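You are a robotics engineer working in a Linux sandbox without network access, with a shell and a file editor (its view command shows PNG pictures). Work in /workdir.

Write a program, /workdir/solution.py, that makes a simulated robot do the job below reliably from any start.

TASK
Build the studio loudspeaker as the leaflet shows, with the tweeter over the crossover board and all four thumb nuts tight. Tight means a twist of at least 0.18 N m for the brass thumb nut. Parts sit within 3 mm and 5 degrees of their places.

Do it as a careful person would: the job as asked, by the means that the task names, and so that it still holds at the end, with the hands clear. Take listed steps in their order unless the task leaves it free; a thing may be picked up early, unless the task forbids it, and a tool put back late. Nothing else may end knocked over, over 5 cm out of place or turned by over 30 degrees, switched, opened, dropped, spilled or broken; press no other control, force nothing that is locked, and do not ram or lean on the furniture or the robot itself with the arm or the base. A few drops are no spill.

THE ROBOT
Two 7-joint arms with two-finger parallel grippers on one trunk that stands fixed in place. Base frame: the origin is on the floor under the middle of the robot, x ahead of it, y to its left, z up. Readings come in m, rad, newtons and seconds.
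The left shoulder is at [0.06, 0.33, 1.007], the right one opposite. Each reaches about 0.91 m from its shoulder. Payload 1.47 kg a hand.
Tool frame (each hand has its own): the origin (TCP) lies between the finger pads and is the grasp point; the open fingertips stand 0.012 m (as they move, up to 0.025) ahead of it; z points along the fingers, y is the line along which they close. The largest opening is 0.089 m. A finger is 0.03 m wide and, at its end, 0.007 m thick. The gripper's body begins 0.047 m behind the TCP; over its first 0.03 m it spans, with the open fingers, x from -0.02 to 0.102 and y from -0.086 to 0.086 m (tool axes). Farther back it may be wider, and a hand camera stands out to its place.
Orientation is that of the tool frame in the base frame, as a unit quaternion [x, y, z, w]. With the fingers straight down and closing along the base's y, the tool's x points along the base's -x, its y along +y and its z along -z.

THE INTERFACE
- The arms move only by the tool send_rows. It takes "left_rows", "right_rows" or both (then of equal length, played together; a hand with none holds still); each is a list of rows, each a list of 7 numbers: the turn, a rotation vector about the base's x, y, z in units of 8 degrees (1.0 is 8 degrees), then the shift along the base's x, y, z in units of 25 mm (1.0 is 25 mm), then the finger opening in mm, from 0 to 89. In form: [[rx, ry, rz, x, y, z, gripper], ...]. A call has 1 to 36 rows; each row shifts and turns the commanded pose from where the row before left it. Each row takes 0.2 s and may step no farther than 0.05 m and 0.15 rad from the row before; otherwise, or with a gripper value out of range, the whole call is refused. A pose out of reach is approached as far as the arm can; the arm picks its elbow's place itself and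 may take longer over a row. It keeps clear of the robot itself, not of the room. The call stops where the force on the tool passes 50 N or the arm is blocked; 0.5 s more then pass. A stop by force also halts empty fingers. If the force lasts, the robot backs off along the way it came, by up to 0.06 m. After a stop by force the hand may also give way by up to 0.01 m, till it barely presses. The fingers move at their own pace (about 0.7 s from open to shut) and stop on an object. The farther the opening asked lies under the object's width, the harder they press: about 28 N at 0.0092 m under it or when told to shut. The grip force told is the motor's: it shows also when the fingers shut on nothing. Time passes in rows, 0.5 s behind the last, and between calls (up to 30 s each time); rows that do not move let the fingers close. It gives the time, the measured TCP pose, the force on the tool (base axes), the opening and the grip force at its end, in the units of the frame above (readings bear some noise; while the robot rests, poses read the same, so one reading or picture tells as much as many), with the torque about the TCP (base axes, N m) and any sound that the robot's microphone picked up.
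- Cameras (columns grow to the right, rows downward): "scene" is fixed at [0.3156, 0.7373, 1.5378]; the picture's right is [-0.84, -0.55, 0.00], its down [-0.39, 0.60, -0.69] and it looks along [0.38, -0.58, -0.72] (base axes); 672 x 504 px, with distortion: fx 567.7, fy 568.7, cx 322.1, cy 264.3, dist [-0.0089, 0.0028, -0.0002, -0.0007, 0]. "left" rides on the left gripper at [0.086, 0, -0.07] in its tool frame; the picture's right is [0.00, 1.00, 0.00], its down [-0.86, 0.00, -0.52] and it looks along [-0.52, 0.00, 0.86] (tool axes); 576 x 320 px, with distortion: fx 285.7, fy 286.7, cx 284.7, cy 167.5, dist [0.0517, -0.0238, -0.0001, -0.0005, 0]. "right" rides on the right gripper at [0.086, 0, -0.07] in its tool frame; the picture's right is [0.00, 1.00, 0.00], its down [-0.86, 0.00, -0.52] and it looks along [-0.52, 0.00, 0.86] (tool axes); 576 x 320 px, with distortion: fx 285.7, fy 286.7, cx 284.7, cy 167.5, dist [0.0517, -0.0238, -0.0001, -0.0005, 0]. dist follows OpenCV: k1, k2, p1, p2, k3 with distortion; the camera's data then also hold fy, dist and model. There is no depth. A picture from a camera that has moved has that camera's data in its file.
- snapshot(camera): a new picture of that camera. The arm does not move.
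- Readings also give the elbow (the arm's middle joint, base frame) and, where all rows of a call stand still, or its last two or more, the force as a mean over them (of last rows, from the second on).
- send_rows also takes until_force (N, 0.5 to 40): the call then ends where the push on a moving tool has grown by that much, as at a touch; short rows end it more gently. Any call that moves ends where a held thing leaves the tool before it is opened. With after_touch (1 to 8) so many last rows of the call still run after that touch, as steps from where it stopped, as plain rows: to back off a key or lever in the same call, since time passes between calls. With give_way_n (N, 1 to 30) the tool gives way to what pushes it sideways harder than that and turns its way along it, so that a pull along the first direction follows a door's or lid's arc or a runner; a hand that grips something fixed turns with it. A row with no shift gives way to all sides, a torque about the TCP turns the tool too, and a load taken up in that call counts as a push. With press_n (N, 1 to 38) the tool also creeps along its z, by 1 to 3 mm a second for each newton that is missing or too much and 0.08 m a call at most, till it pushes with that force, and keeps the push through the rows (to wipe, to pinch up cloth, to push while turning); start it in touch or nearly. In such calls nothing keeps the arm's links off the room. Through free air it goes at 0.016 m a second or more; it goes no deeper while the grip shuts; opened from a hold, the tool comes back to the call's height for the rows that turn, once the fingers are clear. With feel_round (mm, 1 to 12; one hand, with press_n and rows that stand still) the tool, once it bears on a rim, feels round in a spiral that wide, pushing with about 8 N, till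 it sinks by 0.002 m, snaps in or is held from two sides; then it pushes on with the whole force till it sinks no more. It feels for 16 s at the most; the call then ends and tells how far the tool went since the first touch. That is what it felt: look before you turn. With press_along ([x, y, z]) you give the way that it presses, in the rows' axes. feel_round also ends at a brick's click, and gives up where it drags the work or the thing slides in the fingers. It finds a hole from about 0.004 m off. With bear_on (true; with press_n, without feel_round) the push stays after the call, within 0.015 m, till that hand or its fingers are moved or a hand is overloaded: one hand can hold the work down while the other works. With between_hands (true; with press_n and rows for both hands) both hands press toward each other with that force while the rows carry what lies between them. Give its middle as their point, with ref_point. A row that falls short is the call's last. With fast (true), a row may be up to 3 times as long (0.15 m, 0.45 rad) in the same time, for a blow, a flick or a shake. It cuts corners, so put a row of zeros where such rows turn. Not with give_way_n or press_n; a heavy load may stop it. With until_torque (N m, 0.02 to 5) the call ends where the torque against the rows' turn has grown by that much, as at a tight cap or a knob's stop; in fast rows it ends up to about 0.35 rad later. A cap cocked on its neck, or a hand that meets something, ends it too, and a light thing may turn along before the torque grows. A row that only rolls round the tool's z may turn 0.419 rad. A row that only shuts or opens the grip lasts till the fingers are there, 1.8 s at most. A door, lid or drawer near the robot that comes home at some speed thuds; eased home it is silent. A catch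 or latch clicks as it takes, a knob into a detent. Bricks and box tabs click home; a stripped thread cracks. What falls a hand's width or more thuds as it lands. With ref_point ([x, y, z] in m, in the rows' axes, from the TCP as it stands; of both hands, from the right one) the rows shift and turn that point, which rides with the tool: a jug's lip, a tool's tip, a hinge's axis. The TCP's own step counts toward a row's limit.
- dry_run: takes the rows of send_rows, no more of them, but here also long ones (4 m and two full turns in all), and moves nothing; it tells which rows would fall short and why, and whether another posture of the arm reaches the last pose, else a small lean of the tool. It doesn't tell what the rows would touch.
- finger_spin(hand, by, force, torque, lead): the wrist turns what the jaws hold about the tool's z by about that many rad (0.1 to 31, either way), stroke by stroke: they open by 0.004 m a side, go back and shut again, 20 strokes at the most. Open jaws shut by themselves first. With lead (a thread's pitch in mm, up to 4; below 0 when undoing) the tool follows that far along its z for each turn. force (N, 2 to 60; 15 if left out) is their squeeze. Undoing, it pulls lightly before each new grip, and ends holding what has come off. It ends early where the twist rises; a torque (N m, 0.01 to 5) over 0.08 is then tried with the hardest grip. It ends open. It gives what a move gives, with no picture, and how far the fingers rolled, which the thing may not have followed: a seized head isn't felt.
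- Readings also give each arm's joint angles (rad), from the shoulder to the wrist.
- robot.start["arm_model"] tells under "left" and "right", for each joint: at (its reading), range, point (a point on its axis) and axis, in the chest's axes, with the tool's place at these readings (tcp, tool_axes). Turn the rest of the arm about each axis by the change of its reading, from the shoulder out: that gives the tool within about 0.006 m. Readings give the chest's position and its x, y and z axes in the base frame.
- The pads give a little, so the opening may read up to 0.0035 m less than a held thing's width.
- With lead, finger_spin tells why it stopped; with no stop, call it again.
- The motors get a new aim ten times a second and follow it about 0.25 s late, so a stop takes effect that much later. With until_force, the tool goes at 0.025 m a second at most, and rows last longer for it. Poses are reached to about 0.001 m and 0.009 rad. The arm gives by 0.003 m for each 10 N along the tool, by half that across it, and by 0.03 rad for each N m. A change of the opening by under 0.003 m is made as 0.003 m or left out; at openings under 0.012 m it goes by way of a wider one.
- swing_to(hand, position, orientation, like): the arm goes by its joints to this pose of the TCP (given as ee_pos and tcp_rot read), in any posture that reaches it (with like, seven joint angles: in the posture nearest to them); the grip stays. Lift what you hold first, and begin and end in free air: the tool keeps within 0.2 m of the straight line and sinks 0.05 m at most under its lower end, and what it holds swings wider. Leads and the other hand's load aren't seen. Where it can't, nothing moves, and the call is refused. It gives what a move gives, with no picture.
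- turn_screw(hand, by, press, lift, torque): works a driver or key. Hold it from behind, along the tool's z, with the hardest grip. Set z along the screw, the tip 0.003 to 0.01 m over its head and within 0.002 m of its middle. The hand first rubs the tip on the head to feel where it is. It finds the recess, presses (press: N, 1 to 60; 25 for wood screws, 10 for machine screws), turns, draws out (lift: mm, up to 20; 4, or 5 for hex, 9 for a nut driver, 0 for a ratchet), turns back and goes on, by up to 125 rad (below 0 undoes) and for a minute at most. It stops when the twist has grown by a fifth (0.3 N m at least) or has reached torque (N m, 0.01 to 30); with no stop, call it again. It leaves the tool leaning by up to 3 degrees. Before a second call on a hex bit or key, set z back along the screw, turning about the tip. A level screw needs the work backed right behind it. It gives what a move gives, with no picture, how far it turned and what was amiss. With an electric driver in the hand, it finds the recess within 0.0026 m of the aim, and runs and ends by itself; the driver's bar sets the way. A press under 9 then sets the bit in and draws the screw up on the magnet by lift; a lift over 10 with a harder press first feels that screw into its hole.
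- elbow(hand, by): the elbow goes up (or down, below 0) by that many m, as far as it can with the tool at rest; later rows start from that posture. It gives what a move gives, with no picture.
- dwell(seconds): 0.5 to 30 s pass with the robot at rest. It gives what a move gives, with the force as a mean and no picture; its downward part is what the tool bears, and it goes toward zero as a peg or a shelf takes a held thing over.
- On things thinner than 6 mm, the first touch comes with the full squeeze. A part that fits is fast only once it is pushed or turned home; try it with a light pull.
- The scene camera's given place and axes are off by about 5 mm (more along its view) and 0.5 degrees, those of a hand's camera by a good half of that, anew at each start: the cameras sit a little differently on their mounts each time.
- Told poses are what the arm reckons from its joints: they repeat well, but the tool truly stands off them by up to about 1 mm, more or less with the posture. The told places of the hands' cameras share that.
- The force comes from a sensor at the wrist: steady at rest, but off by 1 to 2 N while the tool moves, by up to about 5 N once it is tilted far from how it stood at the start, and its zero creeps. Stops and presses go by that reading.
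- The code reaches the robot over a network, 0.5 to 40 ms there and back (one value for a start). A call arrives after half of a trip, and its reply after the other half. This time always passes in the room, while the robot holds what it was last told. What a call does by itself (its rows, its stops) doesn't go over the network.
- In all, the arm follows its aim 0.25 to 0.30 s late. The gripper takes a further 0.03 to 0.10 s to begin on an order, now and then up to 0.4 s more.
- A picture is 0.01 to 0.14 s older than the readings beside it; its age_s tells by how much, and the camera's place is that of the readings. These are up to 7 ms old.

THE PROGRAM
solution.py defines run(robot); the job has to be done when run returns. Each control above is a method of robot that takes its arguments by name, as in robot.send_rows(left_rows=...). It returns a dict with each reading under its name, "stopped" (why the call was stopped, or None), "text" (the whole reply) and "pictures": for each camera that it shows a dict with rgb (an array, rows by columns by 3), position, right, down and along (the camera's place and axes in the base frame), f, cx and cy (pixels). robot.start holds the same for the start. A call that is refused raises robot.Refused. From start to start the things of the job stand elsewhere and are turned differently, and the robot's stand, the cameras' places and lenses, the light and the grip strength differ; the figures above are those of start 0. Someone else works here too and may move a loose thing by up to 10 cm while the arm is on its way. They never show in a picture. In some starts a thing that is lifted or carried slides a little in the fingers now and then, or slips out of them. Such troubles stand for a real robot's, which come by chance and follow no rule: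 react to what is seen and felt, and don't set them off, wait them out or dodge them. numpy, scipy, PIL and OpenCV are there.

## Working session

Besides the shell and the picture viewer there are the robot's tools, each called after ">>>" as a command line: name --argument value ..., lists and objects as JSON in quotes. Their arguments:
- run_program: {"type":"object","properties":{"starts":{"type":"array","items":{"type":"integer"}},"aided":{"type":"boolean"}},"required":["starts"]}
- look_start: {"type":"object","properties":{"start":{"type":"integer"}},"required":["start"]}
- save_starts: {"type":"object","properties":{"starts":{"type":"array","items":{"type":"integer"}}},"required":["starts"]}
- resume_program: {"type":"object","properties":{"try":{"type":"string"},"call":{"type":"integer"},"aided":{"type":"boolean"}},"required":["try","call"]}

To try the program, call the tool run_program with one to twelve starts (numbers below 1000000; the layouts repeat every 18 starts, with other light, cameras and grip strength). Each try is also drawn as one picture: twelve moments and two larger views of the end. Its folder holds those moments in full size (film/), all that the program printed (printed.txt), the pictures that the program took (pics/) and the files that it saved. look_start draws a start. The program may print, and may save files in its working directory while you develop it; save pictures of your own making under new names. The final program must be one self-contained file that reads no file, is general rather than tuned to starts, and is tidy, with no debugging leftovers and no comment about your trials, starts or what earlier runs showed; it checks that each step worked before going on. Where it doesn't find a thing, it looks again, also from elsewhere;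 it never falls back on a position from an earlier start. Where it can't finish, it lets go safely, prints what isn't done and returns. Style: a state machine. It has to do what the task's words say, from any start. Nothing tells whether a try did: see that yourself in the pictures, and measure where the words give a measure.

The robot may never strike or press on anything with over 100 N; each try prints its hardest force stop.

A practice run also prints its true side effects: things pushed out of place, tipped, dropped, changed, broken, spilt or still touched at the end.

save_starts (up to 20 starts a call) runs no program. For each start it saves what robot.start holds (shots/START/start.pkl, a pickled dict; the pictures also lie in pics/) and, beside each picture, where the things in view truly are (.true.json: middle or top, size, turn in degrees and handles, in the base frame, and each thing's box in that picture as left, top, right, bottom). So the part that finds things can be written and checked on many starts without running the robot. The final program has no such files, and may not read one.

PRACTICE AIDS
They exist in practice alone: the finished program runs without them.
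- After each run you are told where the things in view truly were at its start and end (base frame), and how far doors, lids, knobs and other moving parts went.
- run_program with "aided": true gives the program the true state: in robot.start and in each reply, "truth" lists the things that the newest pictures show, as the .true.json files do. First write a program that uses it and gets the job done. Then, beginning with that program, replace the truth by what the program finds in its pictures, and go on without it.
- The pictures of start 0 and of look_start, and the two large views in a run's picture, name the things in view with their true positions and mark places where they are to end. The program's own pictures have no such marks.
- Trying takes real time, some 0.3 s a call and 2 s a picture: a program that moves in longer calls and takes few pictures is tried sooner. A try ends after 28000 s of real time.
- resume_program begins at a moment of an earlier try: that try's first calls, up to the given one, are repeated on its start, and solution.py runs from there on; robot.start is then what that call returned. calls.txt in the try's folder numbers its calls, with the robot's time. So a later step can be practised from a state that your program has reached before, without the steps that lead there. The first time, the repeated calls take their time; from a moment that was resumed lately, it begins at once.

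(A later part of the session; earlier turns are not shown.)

```bash
cd /workdir && sed -n 1,660p solution.py
```

```text
from dataclasses import dataclass, replace
from enum import Enum, auto
from functools import cached_property, lru_cache
from itertools import product

import cv2
import numpy as np
from scipy.spatial.transform import Rotation

MM = 0.001
DEG = np.pi / 180
UP = np.array([0.0, 0.0, 1.0])


class Trouble(Exception):
    """A step did not work out; the state machine decides what follows."""


def first(options):
    return next(filter(None, options), None)


# ------------------------------------------------------------------ geometry

def turn(vector):
    return Rotation.from_rotvec(vector).as_matrix()


def turn_vector(matrix):
    return Rotation.from_matrix(matrix).as_rotvec()


def wrap(angle, period=2 * np.pi):
    return (angle + period / 2) % period - period / 2


def bearing(vector):
    return np.arctan2(vector[1], vector[0])


def level(angle):
    return np.array([np.cos(angle), np.sin(angle), 0.0])


def norm(vector):
    return np.linalg.norm(vector, axis=-1)


def unit(vector):
    return vector / max(norm(vector), 1e-9)


@dataclass(frozen=True, eq=False)
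class Pose:
    p: np.ndarray
    R: np.ndarray

    @staticmethod
    def flat(x, y, z, yaw=0.0):
        return Pose(np.array([x, y, z], float), turn(yaw * UP))

    def __matmul__(self, other):
        R = self.R @ other.R
        return Pose(self.p + self.R @ other.p, 1.5 * R - 0.5 * R @ R.T @ R)    # rounding errors must not pile up

    def inverse(self):
        return Pose(-self.R.T @ self.p, self.R.T)

    def apply(self, points):
        return np.asarray(points) @ self.R.T + self.p

    def local(self, points):
        return (np.asarray(points) - self.p) @ self.R

    def shifted(self, shift):
        return Pose(self.p + shift, self.R)

    def raised(self, height):
        return self.shifted(height * UP)

    def at_height(self, z):
        return self.raised(z - self.p[2])

    def nudged(self, change):
        """Shifted and turned about its own origin, both in the parent's axes."""
        return Pose(self.p + change[:3], turn(change[3:]) @ self.R)

    @property
    def yaw(self):
        return bearing(self.R[:, 0])

    @property
    def tilt(self):
        return np.arccos(np.clip(self.R[2, 2], -1, 1))


UPRIGHT = Pose.flat(0, 0, 0)
FINGERS_DOWN = np.diag([1.0, -1.0, -1.0])


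def attitude(heading, lean=0.0, toward=0.0):
    """Tool axes with the camera on the side `heading` and the fingers leaning `toward`."""
    return turn(lean * level(toward - np.pi / 2)) @ turn(heading * UP) @ FINGERS_DOWN


def split_attitude(R):
    """The heading and the lean (as a turn vector) that make up these tool axes."""
    axis = np.cross(-UP, R[:, 2])
    lean = unit(axis) * np.arctan2(norm(axis), -R[2, 2])
    return bearing((turn(-lean) @ R)[:, 0]), lean


# ------------------------------------------------------------ shapes of things

@dataclass(frozen=True)
class Solid:
    """An upright box (half sizes hx, hy) or cylinder (radius r), in metres."""
    x: float
    y: float
    z0: float
    z1: float
    hx: float = 0.0
    hy: float = 0.0
    r: float = 0.0

    def side_distance(self, points):
        out = np.abs(points[..., :2] - (self.x, self.y)) - (self.hx, self.hy)
        return norm(np.maximum(out, 0)) + np.minimum(out.max(-1), 0) - self.r

    def distance(self, points):
        """Signed distance to the solid with all that lies under it."""
        side, over = self.side_distance(points), points[..., 2] - self.z1
        return np.hypot(np.maximum(side, 0), np.maximum(over, 0)) + np.minimum(np.maximum(side, over), 0)

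    def crossing(self, eye, points, grow):
        """Where each sight line enters and leaves the solid: 0 is the eye and 1 the point."""
        start, way = eye - (self.x, self.y, (self.z0 + self.z1) / 2), points - eye + 1e-12
        half = np.array([self.hx + self.r, self.hy + self.r, (self.z1 - self.z0) / 2]) + grow
        bounds = np.stack([(-half - start) / way, (half - start) / way])
        enter, leave = bounds.min(0).max(-1), bounds.max(0).min(-1)
        if self.r:
            square = (way[..., :2] ** 2).sum(-1)
            middle = -(way[..., :2] @ start[:2]) / square
            spread = np.sqrt(np.maximum(middle ** 2 - (start[:2] @ start[:2] - half[0] ** 2) / square, 0))
            enter, leave = np.maximum(enter, middle - spread), np.minimum(leave, middle + spread)
        return enter, leave

    def rims(self):
        if self.r:
            return np.vstack([circle_edge(self.x, self.y, z, self.r) for z in (self.z0, self.z1)])
        return np.vstack([box_edge(self.x, self.y, z, self.hx, self.hy) for z in (self.z0, self.z1)])

    def corners(self):
        angles = np.arange(20) * 18 * DEG
        feet = (self.r * np.stack([np.cos(angles), np.sin(angles)], 1) if self.r
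                else np.array(list(product((-self.hx, self.hx), (-self.hy, self.hy)))))
        return np.array([(self.x + x, self.y + y, z) for x, y in feet for z in (self.z0, self.z1)])

    def flanks(self, eye):
        """The upright lines that can bound the solid in a picture taken from `eye`."""
        if self.r:
            sight = eye[:2] - (self.x, self.y)
            aside = np.arccos(min(self.r / norm(sight), 1.0))
            feet = [self.r * level(bearing(sight) + s * aside)[:2] for s in (-1, 1)]
        else:
            feet = [(a * self.hx, b * self.hy) for a in (-1, 1) for b in (-1, 1)]
        return np.vstack([line_edge((self.x + x, self.y + y, self.z0), (self.x + x, self.y + y, self.z1))
                          for x, y in feet])

    def skin(self, spacing=6 * MM):
        """Points all over the solid's surface."""
        if self.r:
            heights = np.linspace(self.z0, self.z1, 2 + int((self.z1 - self.z0) / spacing))
            return np.vstack([circle_edge(self.x, self.y, z, self.r)[:, :3] for z in heights])
        spans = [(self.x - self.hx, self.x + self.hx), (self.y - self.hy, self.y + self.hy), (self.z0, self.z1)]
        grid = np.stack(np.meshgrid(*[np.linspace(a, b, 2 + int((b - a) / spacing)) for a, b in spans]), -1)
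        outer = np.ones(grid.shape[:3], bool)
        outer[1:-1, 1:-1, 1:-1] = False
        return grid[outer]


def line_edge(a, b):
    """Edge samples: rows of point and tangent."""
    a, b = np.array(a), np.array(b)
    count = int(np.clip(norm(b - a) / (2.5 * MM), 1, 64))
    along = (np.arange(count)[:, None] + 1) / (count + 1)
    return np.hstack([a + along * (b - a), np.tile((b - a) / norm(b - a), (count, 1))])


def circle_edge(x, y, z, r):
    angle = np.linspace(0, 2 * np.pi, int(np.clip(r / (0.4 * MM), 14, 64)), endpoint=False)
    cos, sin = np.cos(angle), np.sin(angle)
    return np.stack([x + r * cos, y + r * sin, z + 0 * cos, -sin, cos, 0 * cos], 1)


def box_edge(x, y, z, hx, hy):
    corners = [(x - hx, y - hy, z), (x + hx, y - hy, z), (x + hx, y + hy, z), (x - hx, y + hy, z)]
    return np.vstack([line_edge(corners[i - 1], corners[i]) for i in range(4)])


# The five helpers below take millimetres.

def drum(r, z0, z1, x=0, y=0):
    return Solid(x * MM, y * MM, z0 * MM, z1 * MM, r=r * MM)


def slab(hx, hy, z0, z1, x=0, y=0):
    return Solid(x * MM, y * MM, z0 * MM, z1 * MM, hx * MM, hy * MM)


def ring(r, z, x=0, y=0):
    return circle_edge(x * MM, y * MM, z * MM, r * MM)


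def frame(hx, hy, z, x=0, y=0):
    return box_edge(x * MM, y * MM, z * MM, hx * MM, hy * MM)


def place(x, y, z):
    return Pose.flat(x * MM, y * MM, z * MM)


@dataclass(frozen=True)
class Patch:
    """A region of a thing, at one height, that has a colour or lacks it."""
    colour: str
    z: float
    inside: tuple
    outside: tuple = ()
    present: bool = True


@dataclass(frozen=True, eq=False)
class Grip:
    """A way to pinch a thing."""
    width: float
    pose: Pose                   # midway between the pads; the fingers close across its z and come down it
    headings: tuple = ()         # the ways that the hand may face about that z; none for any
    ledge: float = 0.007         # how far past the pads' middle the corners of the fingers may go
    play: float = 0.016          # how much wider the fingers come in
    drawback: float = 0.0        # how much more room it must offer to be chosen over a firmer one


@dataclass(frozen=True, eq=False)
class Kind:
    """A sort of thing. Its origin is the middle of its foot."""
    name: str
    solids: tuple
    marks: tuple = ()            # sharp edges on its faces
    sunk_marks: tuple = ()       # the same in shallow hollows of its top
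    walls: tuple = ()            # the upper edges of walls that go down to its foot, with the thing on their left
    outline: tuple = None        # the solids whose outline is fitted too, if not all of them
    blur: float = 1.0            # how loosely its edges tell its place
    patches: tuple = ()
    colours: tuple = ()
    symmetry: float = 0.0        # the turn after which it looks the same; 0 for round things
    tilts: tuple = (0,)          # in degrees, at which it can lie on a level surface
    most_tilt: float = 180
    grips: tuple = ()            # it is fitted with the first of them
    most_slant: float = 26       # in degrees, of the fingers against it while it is fitted
    seat: Pose = None            # its place in the cabinet
    entry: float = 0.0           # how far over its place it can first touch
    let_go: tuple = (-3, 4)      # the least and the greatest height over its place, in mm, at which it is let go

    @property
    def height(self):
        return max(s.z1 for s in self.solids)

    @property
    def radius(self):
        return max(np.hypot(abs(s.x) + s.hx, abs(s.y) + s.hy) + s.r for s in self.solids)

    @property
    def middle(self):
        """The point on its axis at the height at which it is gripped."""
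        return UP * (self.grips[0].pose.p[2] if self.grips else 0)

    @property
    def centre(self):
        return UP * self.height / 2

    @cached_property
    def rims(self):
        return np.vstack([solid.rims()[:, :3] for solid in self.solids])

    @cached_property
    def skin(self):
        return np.vstack([solid.skin(2 * MM) for solid in self.solids])

    @cached_property
    def hulls(self):
        """Sets of points whose convex hulls make up its silhouette."""
        return [solid.corners() for solid in self.solids]

    def stood(self, R):
        """The pose at which it stands, turned by R, on the level of the origin and with its centre over that."""
        return Pose(np.r_[-(R @ self.centre)[:2], -(self.rims @ R[2]).min()], R)

    def rests(self, tilt):
        """The turns at which it can lie on a level surface at one of its tilts."""
        yaws = np.arange(0, 2 * np.pi if tilt % 180 else self.symmetry or 0.1, 15 * DEG)
        return [turn(yaw * UP) @ turn((0, tilt * DEG, 0)) for yaw in yaws]

    @cached_property
    def leanings(self):
        """Turns spread evenly over all those at which it can lean on other things."""
        tilts = np.arange(0, self.most_tilt + 1, 18 if self.most_tilt > 60 else 10) * DEG
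        ways = [tilt * level(way) for tilt in tilts for way in np.linspace(0, 2 * np.pi, 1 + int(18 * np.sin(tilt)), False)]
        return [turn(way) @ turn(yaw * UP) for way in ways for yaw in np.arange(0, self.symmetry or 0.1, 20 * DEG)]


STUDS = [(x, y) for x in (56, -56) for y in (96, -96)]
WOOFER_HOLE, TWEETER_HOLE, PORT_HOLE = (0, 38), (23, -56), (-33, -56)
BRIDGE = np.subtract(TWEETER_HOLE, WOOFER_HOLE)
FINGER_HALF_WIDTH, PAD_DEPTH = 15, 5 * MM
LENGTHWAYS, CROSSWAYS = np.array([0, np.pi]), np.array([0.5, -0.5]) * np.pi
ON_ITS_SIDE, UPSIDE_DOWN = (Pose(np.zeros(3), turn((0, tilt, 0))) for tilt in (np.pi / 2, np.pi))


def plate_kind(name, colour, thickness, radii, z, **more):
    """A plate is held by the bridge between its woofer and tweeter holes, which is near its middle.

    Where that can't be had, it is taken less deeply, or by a strip beside its woofer hole.
    """
    holes = list(zip(radii, (WOOFER_HOLE, TWEETER_HOLE, PORT_HOLE)))
    near, far = (np.sqrt(r ** 2 - FINGER_HALF_WIDTH ** 2) for r in radii[:2])
    width = norm(BRIDGE) - near - far
    x, y = WOOFER_HOLE + BRIDGE / norm(BRIDGE) * (near + width / 2)
    top = thickness * MM
    bridge = Grip(width * MM, place(x, y, 3), tuple(bearing(BRIDGE) + CROSSWAYS), ledge=0.009, play=0.006)
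    strips = [Grip((70 - near) * MM, place(side * (70 + near) / 2, WOOFER_HOLE[1], 3), tuple(CROSSWAYS), 0.009, 0.012, 4 * MM)
              for side in (-1, 1)]
    shallow = [replace(grip, pose=grip.pose.raised(2.5 * MM + top / 4), ledge=PAD_DEPTH, drawback=grip.drawback + 3 * MM)
               for grip in (bridge, *strips)]
    return Kind(
        name, (slab(70, 110, 0, thickness),), outline=(), symmetry=2 * np.pi, most_tilt=60,
        marks=tuple(ring(3.6, thickness, *at) for at in STUDS),
        walls=(frame(70, 110, thickness), *(ring(r, thickness, *at) * (1, 1, 1, -1, -1, -1) for r, at in holes)),
        patches=(Patch(colour, top, (slab(67, 107, 0, 0),), tuple(drum(r + 3, 0, 0, *at) for r, at in holes)),
                 Patch(colour, top, tuple(drum(r - 5, 0, 0, *at) for r, at in holes[:1]), present=False),
                 Patch(colour, top, tuple(drum(r - 8, 0, 0, *at) for r, at in holes[1:]), present=False),
                 Patch(colour, top, (slab(82, 122, 0, 0),), (slab(75, 115, 0, 0),), present=False)),
        seat=place(0, 0, z), entry=(124 - z) * MM, grips=(bridge, *strips, *shallow), **more)


KIT_BOARD = Kind(
    "kit board", marks=(frame(175, 450, 0),), outline=(), symmetry=np.pi,
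    solids=(slab(175, 450, -12, 0), drum(11, 0, 14, -92, 110), drum(39, 0, 9, -90, 340),
            *(slab(52, 5, 0, 16, 80, y) for y in (-367, -183, 183, 367))))
TABLE = slab(2000, 2000, -40, -12)
STUD_SOLIDS = tuple(drum(3, 86, 123, *at) for at in STUDS)
CABINET_BULK = slab(70, 110, 0, 124)
BAY_EDGES = (frame(55.1, 34.6, 20, y=44), frame(51.2, 29.4, 20, y=44))
CABINET = Kind(
    "cabinet", symmetry=np.pi, outline=STUD_SOLIDS,
    solids=(slab(70, 110, 0, 12), *(slab(6, 110, 0, 86, x=x) for x in (-64, 64)),
            *(slab(70, 6, 0, 86, y=y) for y in (-104, 104)), *STUD_SOLIDS,
            *(slab(5, 5, 0, 85, x, y) for x in (-53, 53) for y in (-93, 93))),
    marks=(frame(69.8, 109.8, 86), frame(58.4, 98.2, 86), *BAY_EDGES),
    patches=(Patch("wood", 0.086, (slab(68, 108, 0, 0),), (slab(50, 90, 0, 0),)),
             Patch("wood", 0.086, (slab(82, 122, 0, 0),), (slab(72, 112, 0, 0),), present=False)),
    grips=(Grip(0.012, place(-64, 0, 63), tuple(CROSSWAYS), play=0.02),))
BLOCK_BAY = replace(CABINET, marks=BAY_EDGES, outline=())      # tells which way round the cabinet stands
BLOCK = Kind(
    "damping block", (slab(49.7, 27.7, 1.5, 28.5), slab(48.2, 26.2, 0, 30)), blur=6, symmetry=np.pi,
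    seat=place(0, 44, 12), entry=0.008, let_go=(3, 6), most_slant=10, most_tilt=90, colours=("grey",),
    grips=(Grip(0.056, place(0, 0, 26), tuple(LENGTHWAYS), ledge=0.012),))
CROSSOVER = Kind(
    "crossover board", (slab(43, 32, 0, 3), drum(16.9, 3, 34), *(slab(19.2, 4.5, 3, 11, y=y) for y in (-24.5, 24.5))),
    symmetry=np.pi, seat=place(0, -52, 12), entry=0.012, colours=("circuit", "brass", "copper", "steel"),
    marks=(ring(3.6, 3, x=34), ring(3.6, 3, x=-34), ring(16.9, 34)),
    grips=(Grip(0.034, place(0, 0, 28), ledge=0.012),))
BAFFLE = plate_kind("baffle board", "wood", 12, (44.3, 21.7, 16.7), 86, colours=("tan",))
FACE_PLATE = plate_kind("face plate", "white", 8, (46.8, 24, 18), 101, let_go=(10.5, 17.5), colours=("grey",))
WOOFER = Kind(
    "woofer", (drum(30, 0, 14), drum(43.5, 31, 40.5), drum(51.9, 40.5, 43), drum(10, 30, 55), drum(4, 55, 64)),
    sunk_marks=(ring(35.9, 42.5),), seat=place(*WOOFER_HOLE, 58), entry=0.040, colours=("steel", "brass"),
    tilts=(0, 62, 156), grips=(Grip(0.0215, place(0, 0, 49), ledge=0.005), Grip(0.060, place(0, 0, 7) @ UPSIDE_DOWN)))
TWEETER = Kind(
    "tweeter", (drum(20.1, 0, 20.5), drum(27.8, 20.5, 23), drum(22.7, 23, 35)),
    seat=place(*TWEETER_HOLE, 78), entry=0.020, colours=("steel",),
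    tilts=(0, 69, 180), grips=(Grip(0.046, place(0, 0, 31), ledge=0.006), Grip(0.0405, place(0, 0, 7) @ UPSIDE_DOWN, ledge=0.012)))
PORT = Kind(
    "bass port tube", (drum(15.9, 0, 43), drum(21, 43, 44.5), drum(16.6, 44.5, 57)),
    marks=(ring(16.4, 57),), sunk_marks=(ring(13, 55),), seat=place(*PORT_HOLE, 56), entry=0.042, colours=("steel",),
    tilts=(0, 83, 180), grips=(Grip(0.034, place(0, 0, 53.5)), Grip(0.032, place(0, 0, 20) @ UPSIDE_DOWN, ledge=0.021)))
NUT = Kind(
    "thumb nut", (drum(7.5, 0, 6.3), drum(12.5, 6.3, 18)), marks=(ring(3.25, 18), ring(3.25, 0)),
    colours=("brass",), entry=0.015, let_go=(2.5, 9.5), most_slant=3, tilts=(0, 90, 180),
    grips=(Grip(0.025, place(0, 0, 12), ledge=np.inf), Grip(0.018, place(0, 0, 9) @ ON_ITS_SIDE, tuple(CROSSWAYS), np.inf)))
THREAD_PITCH, THREAD_LENGTH = 1.0 * MM, 5.7 * MM
NUT_SEATS = [place(*at, 109) for at in STUDS]
PLATES, OBLONG = (BAFFLE, FACE_PLATE), (BLOCK, CROSSOVER)
PRESS_SPOTS = MM * np.array([(0, 98, 0), (0, -95, 0), (52, -15, 0), (-52, -15, 0)])       # clear of the plates' holes
LEAFLET_ORDER = (BLOCK, CROSSOVER, BAFFLE, WOOFER, TWEETER, PORT, FACE_PLATE, NUT, NUT, NUT, NUT)


@dataclass(eq=False)
class Thing:
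    kind: Kind
    pose: Pose = None            # None while it is not known where it lies
    seat: Pose = None            # where it sits in the cabinet, once it does
    rails: Pose = None           # where a plate is put back
    look_at: np.ndarray = None   # where it has to be looked for, if it is not where it was thought to be
    gap: float = 0.0             # how far a nut on its stud still stands over its seat
    slips: int = 0               # how often the fingers have turned it without the twist rising enough
    relays: int = 0              # how often it has been brought to another spot on the board
    presses: int = 0             # how often a plate has been pressed down its studs
    doubts: int = 0              # how often it has not looked as expected since it was last held
    failed: tuple = ()           # the tool's axes in the grasps that did not work

    @property
    def middle(self):
        return self.pose.apply(self.kind.middle)

    def lose(self, point):
        """The cabinet keeps its pose as a rough one, since the parts in it go by that."""
        self.look_at = point
        if self.kind is not CABINET:
            self.pose, self.seat, self.gap = None, None, 0.0

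    def covers(self, point):
        pose, solids = self.body()
        return any(solid.side_distance(pose.local(point)) < 0 for solid in solids)

    def body(self):
        """A pose with upright solids that hold the thing."""
        if self.pose.tilt < 20 * DEG:
            return self.pose, self.kind.solids
        level_pose = Pose.flat(*self.pose.p, bearing(self.pose.R[:, 2]))
        rims = level_pose.local(self.pose.apply(self.kind.rims)) / MM
        low, high = rims.min(0), rims.max(0)
        return level_pose, (slab(*(high - low)[:2] / 2, low[2], high[2], *(high + low)[:2] / 2),)


def turned(kind, pose):
    """All the poses in which a thing fills the same place."""
    yaws = np.arange(0, 6, kind.symmetry) if kind.symmetry else np.arange(0, 360, 15) * DEG
    return [pose @ Pose.flat(0, 0, 0, yaw) for yaw in yaws]


def hand_solids(opening):
    """The gripper with its camera as boxes in the tool frame, the fingers first."""
    half, tip = opening / 2 / MM, tip_ahead(opening) / MM
    knuckle = 57 - 0.3 * half
    steps = [(10, 7, 5, 0), (15, 7, 17, 5), (15, 12, 40, 17), (12, 0.43 * knuckle, 47, 40),
             (12, 0.6 * knuckle, 55, 47), (12, 0.8 * knuckle, 62, 55), (8, knuckle, 90, 62)]
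    fingers = [slab(hx, thick / 2, tip - back, tip - front, y=side * (half + thick / 2))
               for hx, thick, back, front in steps for side in (-1, 1)]
    return (*fingers, slab(25, 50, -77, -47, x=4), slab(38, 54, -150, -77),
            slab(16, 18, -100, -55, x=86), slab(18, 18, -125, -80, x=-39))


# ----------------------------------------------------------------- the hands

ROW_TURN, ROW_SHIFT, ROWS_PER_CALL = 8 * DEG, 0.025, 36
WIDE_OPEN, NEARLY_SHUT = 0.089, 0.014
CAMERA_MOUNT = np.array([0.086, 0.0, -0.07])
CAMERA_TILT = 31.2 * DEG
WRIST_BACK, WRIST_ASIDE, WRIST_REACH, WRIST_FOLD = 0.247, 0.076, 0.638, 0.30
LAST_STRETCH = 7 * MM    # what the arm can add to that when nearly straight
WRIST_ROLL = 140 * DEG
ELBOW_UP = [0.0, -0.2, 0.0, 2.0, 0.0, 1.33, 0.0]
MOST_TWIST = 0.8         # of the upper arm, which creeps from move to move and costs reach


def tip_ahead(opening):
    """How far the fingertips stand ahead of the TCP: they swing on 55 mm links."""
    return np.sqrt(0.055 ** 2 - (opening / 2 - 0.009) ** 2) - 0.030


def way_out(tool):
    """The steepest way up that leads out from between the fingers."""
    return unit(UP - tool.R[:, 1] * tool.R[2, 1])


@lru_cache
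def hand_skin(opening):
    return np.vstack([solid.skin(8 * MM if solid.z1 > -0.07 else 14 * MM) for solid in hand_solids(opening)])


class Hand:
    """One arm: tracks its commanded pose and turns pose targets into rows."""

    def __init__(self, robot, side):
        self.robot, self.side = robot, side
        self.sign = 1 if side == "left" else -1
        self.shoulder = np.add(robot.start["arm_model"][side]["point"][0], robot.start["chest position"])
        self.drawn_in = Pose(self.shoulder + (0.32, 0.08 * self.sign, 0.03), FINGERS_DOWN)
        self.parked = Pose(self.shoulder + (0.56, 0.13 * self.sign, 0.02), FINGERS_DOWN)
        self.looking_on = Pose(self.shoulder + (0.5, 0.04 * self.sign, 0.04),
                               attitude(90 * DEG * self.sign, 20 * DEG, -90 * DEG * self.sign))
        self.readings = {}
        self.mount_error = np.zeros(6)
        self.balance = (0.0, 0.0, np.log(85))
        self.note(robot.start)
        self.aim, self.opening_aim = self.pose, self.opening

    def note(self, reply):
        prefix = self.side + "_"
        self.readings.update({k[len(prefix):]: v for k, v in reply.items() if k.startswith(prefix)})
        return reply

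    @property
    def pose(self):
        return Pose(np.array(self.readings["ee_pos"]), Rotation.from_quat(self.readings["tcp_rot"]).as_matrix())

    @property
    def opening(self):
        return self.readings["opening"]

    @property
    def force(self):
        return np.array(self.readings["ft_force"])

    @property
    def joints(self):
        return self.readings["joint angles"]

    @property
    def flipped(self):
        """Whether the forearm has turned over, so that the wrist bends the wrong way."""
        return abs(self.joints[4]) > np.pi / 2 and self.joints[5] < 0.1

    def roll(self, pose):
        """The wrist's turn at this pose, from the middle of its range."""
        return wrap(split_attitude(pose.R)[0] - bearing(pose.p - self.shoulder))

    def wrist(self, pose):
        """Where the wrist's joints meet at this pose."""
        flange = pose.p - WRIST_BACK * pose.R[:, 2]
        outward = flange - self.shoulder
        outward -= (outward @ pose.R[:, 2]) * pose.R[:, 2]
        return flange - WRIST_ASIDE * outward / norm(outward)

    def spare_reach(self, pose):
        """How much farther the arm could stretch at this pose; below zero it can't take it."""
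        stretch = norm(self.wrist(pose) - self.shoulder)
        return min(WRIST_REACH - stretch, stretch - WRIST_FOLD, 0.2 * (WRIST_ROLL - abs(self.roll(pose))))

    def hull(self, pose, opening):
        """The gripper, the wrist and the forearm as balls: their middles and radii."""
        skin, wrist = pose.apply(hand_skin(round(opening, 3))), self.wrist(pose)
        inward = (self.shoulder - wrist) / norm(self.shoulder - wrist)
        arm = [pose.p - back * pose.R[:, 2] for back in (0.17, 0.21, 0.25)] + [wrist + d * inward for d in (0, 0.06, 0.12)]
        return np.vstack([skin, arm]), np.r_[np.zeros(len(skin)), [0.045] * 3, [0.06] * 3]

    def nearest(self, pose):
        """The pose, drawn toward the shoulder as far as it takes to reach it."""
        while norm(self.wrist(pose) - self.shoulder) > WRIST_REACH:
            pose = pose.shifted(-3 * MM * level(bearing(pose.p - self.shoulder)))
        return pose

    def downward(self, target):
        """The way to a target below: across first, then straight down."""
        return [target.at_height(max(self.aim.p[2], target.p[2])), target]

    def path(self, start, end, speed, spin):
        """Poses for one row each: eased, and turning the way that the wrist allows."""
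        ends = [(bearing(pose.p - self.shoulder) + self.roll(pose), split_attitude(pose.R)[1]) for pose in (start, end)]
        (heading, lean), (to_heading, to_lean) = ends
        angle = np.hypot(to_heading - heading, norm(to_lean - lean))
        count = int(np.ceil(max(norm(end.p - start.p) / speed, angle / spin, 0.01)))
        steps = np.array([0.5] + [1.0] * (count - 1) + [0.5]) if count > 1 else np.ones(1)
        return [Pose(start.p + s * (end.p - start.p),
                     turn(lean + s * (to_lean - lean)) @ attitude(heading + s * (to_heading - heading)))
                for s in np.cumsum(steps) / steps.sum()]

    def play(self, poses, **options):
        """Sends one row for each pose. Returns why it was stopped, if it was."""
        for first in range(0, len(poses), ROWS_PER_CALL):
            rows = []
            for pose in poses[first:first + ROWS_PER_CALL]:
                rows.append([*(turn_vector(pose.R @ self.aim.R.T) / ROW_TURN).tolist(),
                             *((pose.p - self.aim.p) / ROW_SHIFT).tolist(),
                             float(np.clip(self.opening_aim / MM, 0, 89))])
                self.aim = pose
            reply = self.note(self.robot.send_rows(**{self.side + "_rows": rows}, **options))
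            if reply["stopped"] or "press_n" in options or "give_way_n" in options:
                self.aim = self.pose
                if "left the tool" in (reply["stopped"] or ""):
                    raise Trouble("the held thing has slipped out")
                return reply["stopped"]
        return None

    def move(self, *targets, speed=0.04, spin=0.12, **options):
        poses, start = [], self.aim
        for target in targets:
            poses += self.path(start, target, speed, spin)
            start = target
        return self.play(poses, **options)

    def go(self, *targets, **options):
        """A move through free air, which has to arrive."""
        for way in (targets, targets[-1:]):
            stopped = self.move(*way, **options)
            miss, twist = self.pose.p - self.aim.p, turn_vector(self.pose.R @ self.aim.R.T)
            if not stopped and norm(miss) < 4 * MM and norm(twist) < 2 * DEG:
                self.aim = self.aim.nudged(0.25 * np.r_[miss, twist])
                return
            self.aim = self.pose
            if stopped or norm(miss) > 0.02:
                break
        raise Trouble(f"the {self.side} arm did not get where it was sent ({stopped or 'it fell short'})")

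    def settle(self, target, within=0.4 * MM, **options):
        """Goes to the target and corrects until the reading agrees with it."""
        self.go(target, **options)
        for attempt in range(6):
            miss = np.r_[target.p - self.pose.p, turn_vector(target.R @ self.pose.R.T)]
            if norm(miss[:2]) < within * (1 + attempt / 6) and norm(miss[3:]) < 0.4 * DEG:
                return
            self.play([self.aim.nudged(0.7 * miss).raised(2 * MM), self.aim.nudged(0.7 * miss)])

    def lower(self, depth, force, up=UP):
        """Creeps straight down until it touches something. Returns how much of the way is left."""
        start, before = self.aim, self.pose.p
        count = int(np.ceil(depth / (1.3 * MM)))
        self.play([start.shifted(-up * depth * (i + 1) / count) for i in range(count)], until_force=force)
        return depth - (before - self.pose.p) @ up

    def feel_down(self):
        """Presses down lightly, in a small spiral, until the tool sinks."""
        self.play([self.aim] * 2, press_n=8, press_along=[0, 0, -1], feel_round=3)

    def set_opening(self, opening):
        self.opening_aim = opening
        self.play([self.aim])

    def spin(self, angle, **options):
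        """Turns what is between the fingers clockwise, stroke by stroke; they end open."""
        reply = self.note(self.robot.finger_spin(hand=self.side, by=float(angle), **options))
        self.aim, self.opening_aim = self.pose, self.opening
        return reply

    def unwind(self):
        """Rolls the wrist back to the middle of its range."""
        start, roll = self.aim, self.joints[-1]
        count = int(abs(roll) / 0.3) + 1
        self.play([Pose(start.p, start.R @ turn(self.sign * roll * (i + 1) / count * UP)) for i in range(count)])

    def straighten(self):
        """Takes the elbow-up posture, with the wrist in the middle of its range, well away from the bench."""
        quaternion = Rotation.from_matrix(self.drawn_in.R).as_quat()
        self.note(self.robot.swing_to(hand=self.side, position=self.drawn_in.p.tolist(),
                                      orientation=quaternion.tolist(), like=ELBOW_UP))
        self.aim = self.pose

    def picture(self):
        reply = self.note(self.robot.snapshot(camera=self.side))
        return Picture(reply["pictures"][self.side], self)


# -------------------------------------------------------------------- vision

BOARD_GREEN = np.log([0.70, 0.86])   # red and blue against green on the kit board
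GAMMA = 2.2                          # edges are placed in linear light, where blur does not shift them
EDGE_STRENGTH = 0.035                # the weakest step in log colour, for each pixel, that counts as an edge
```

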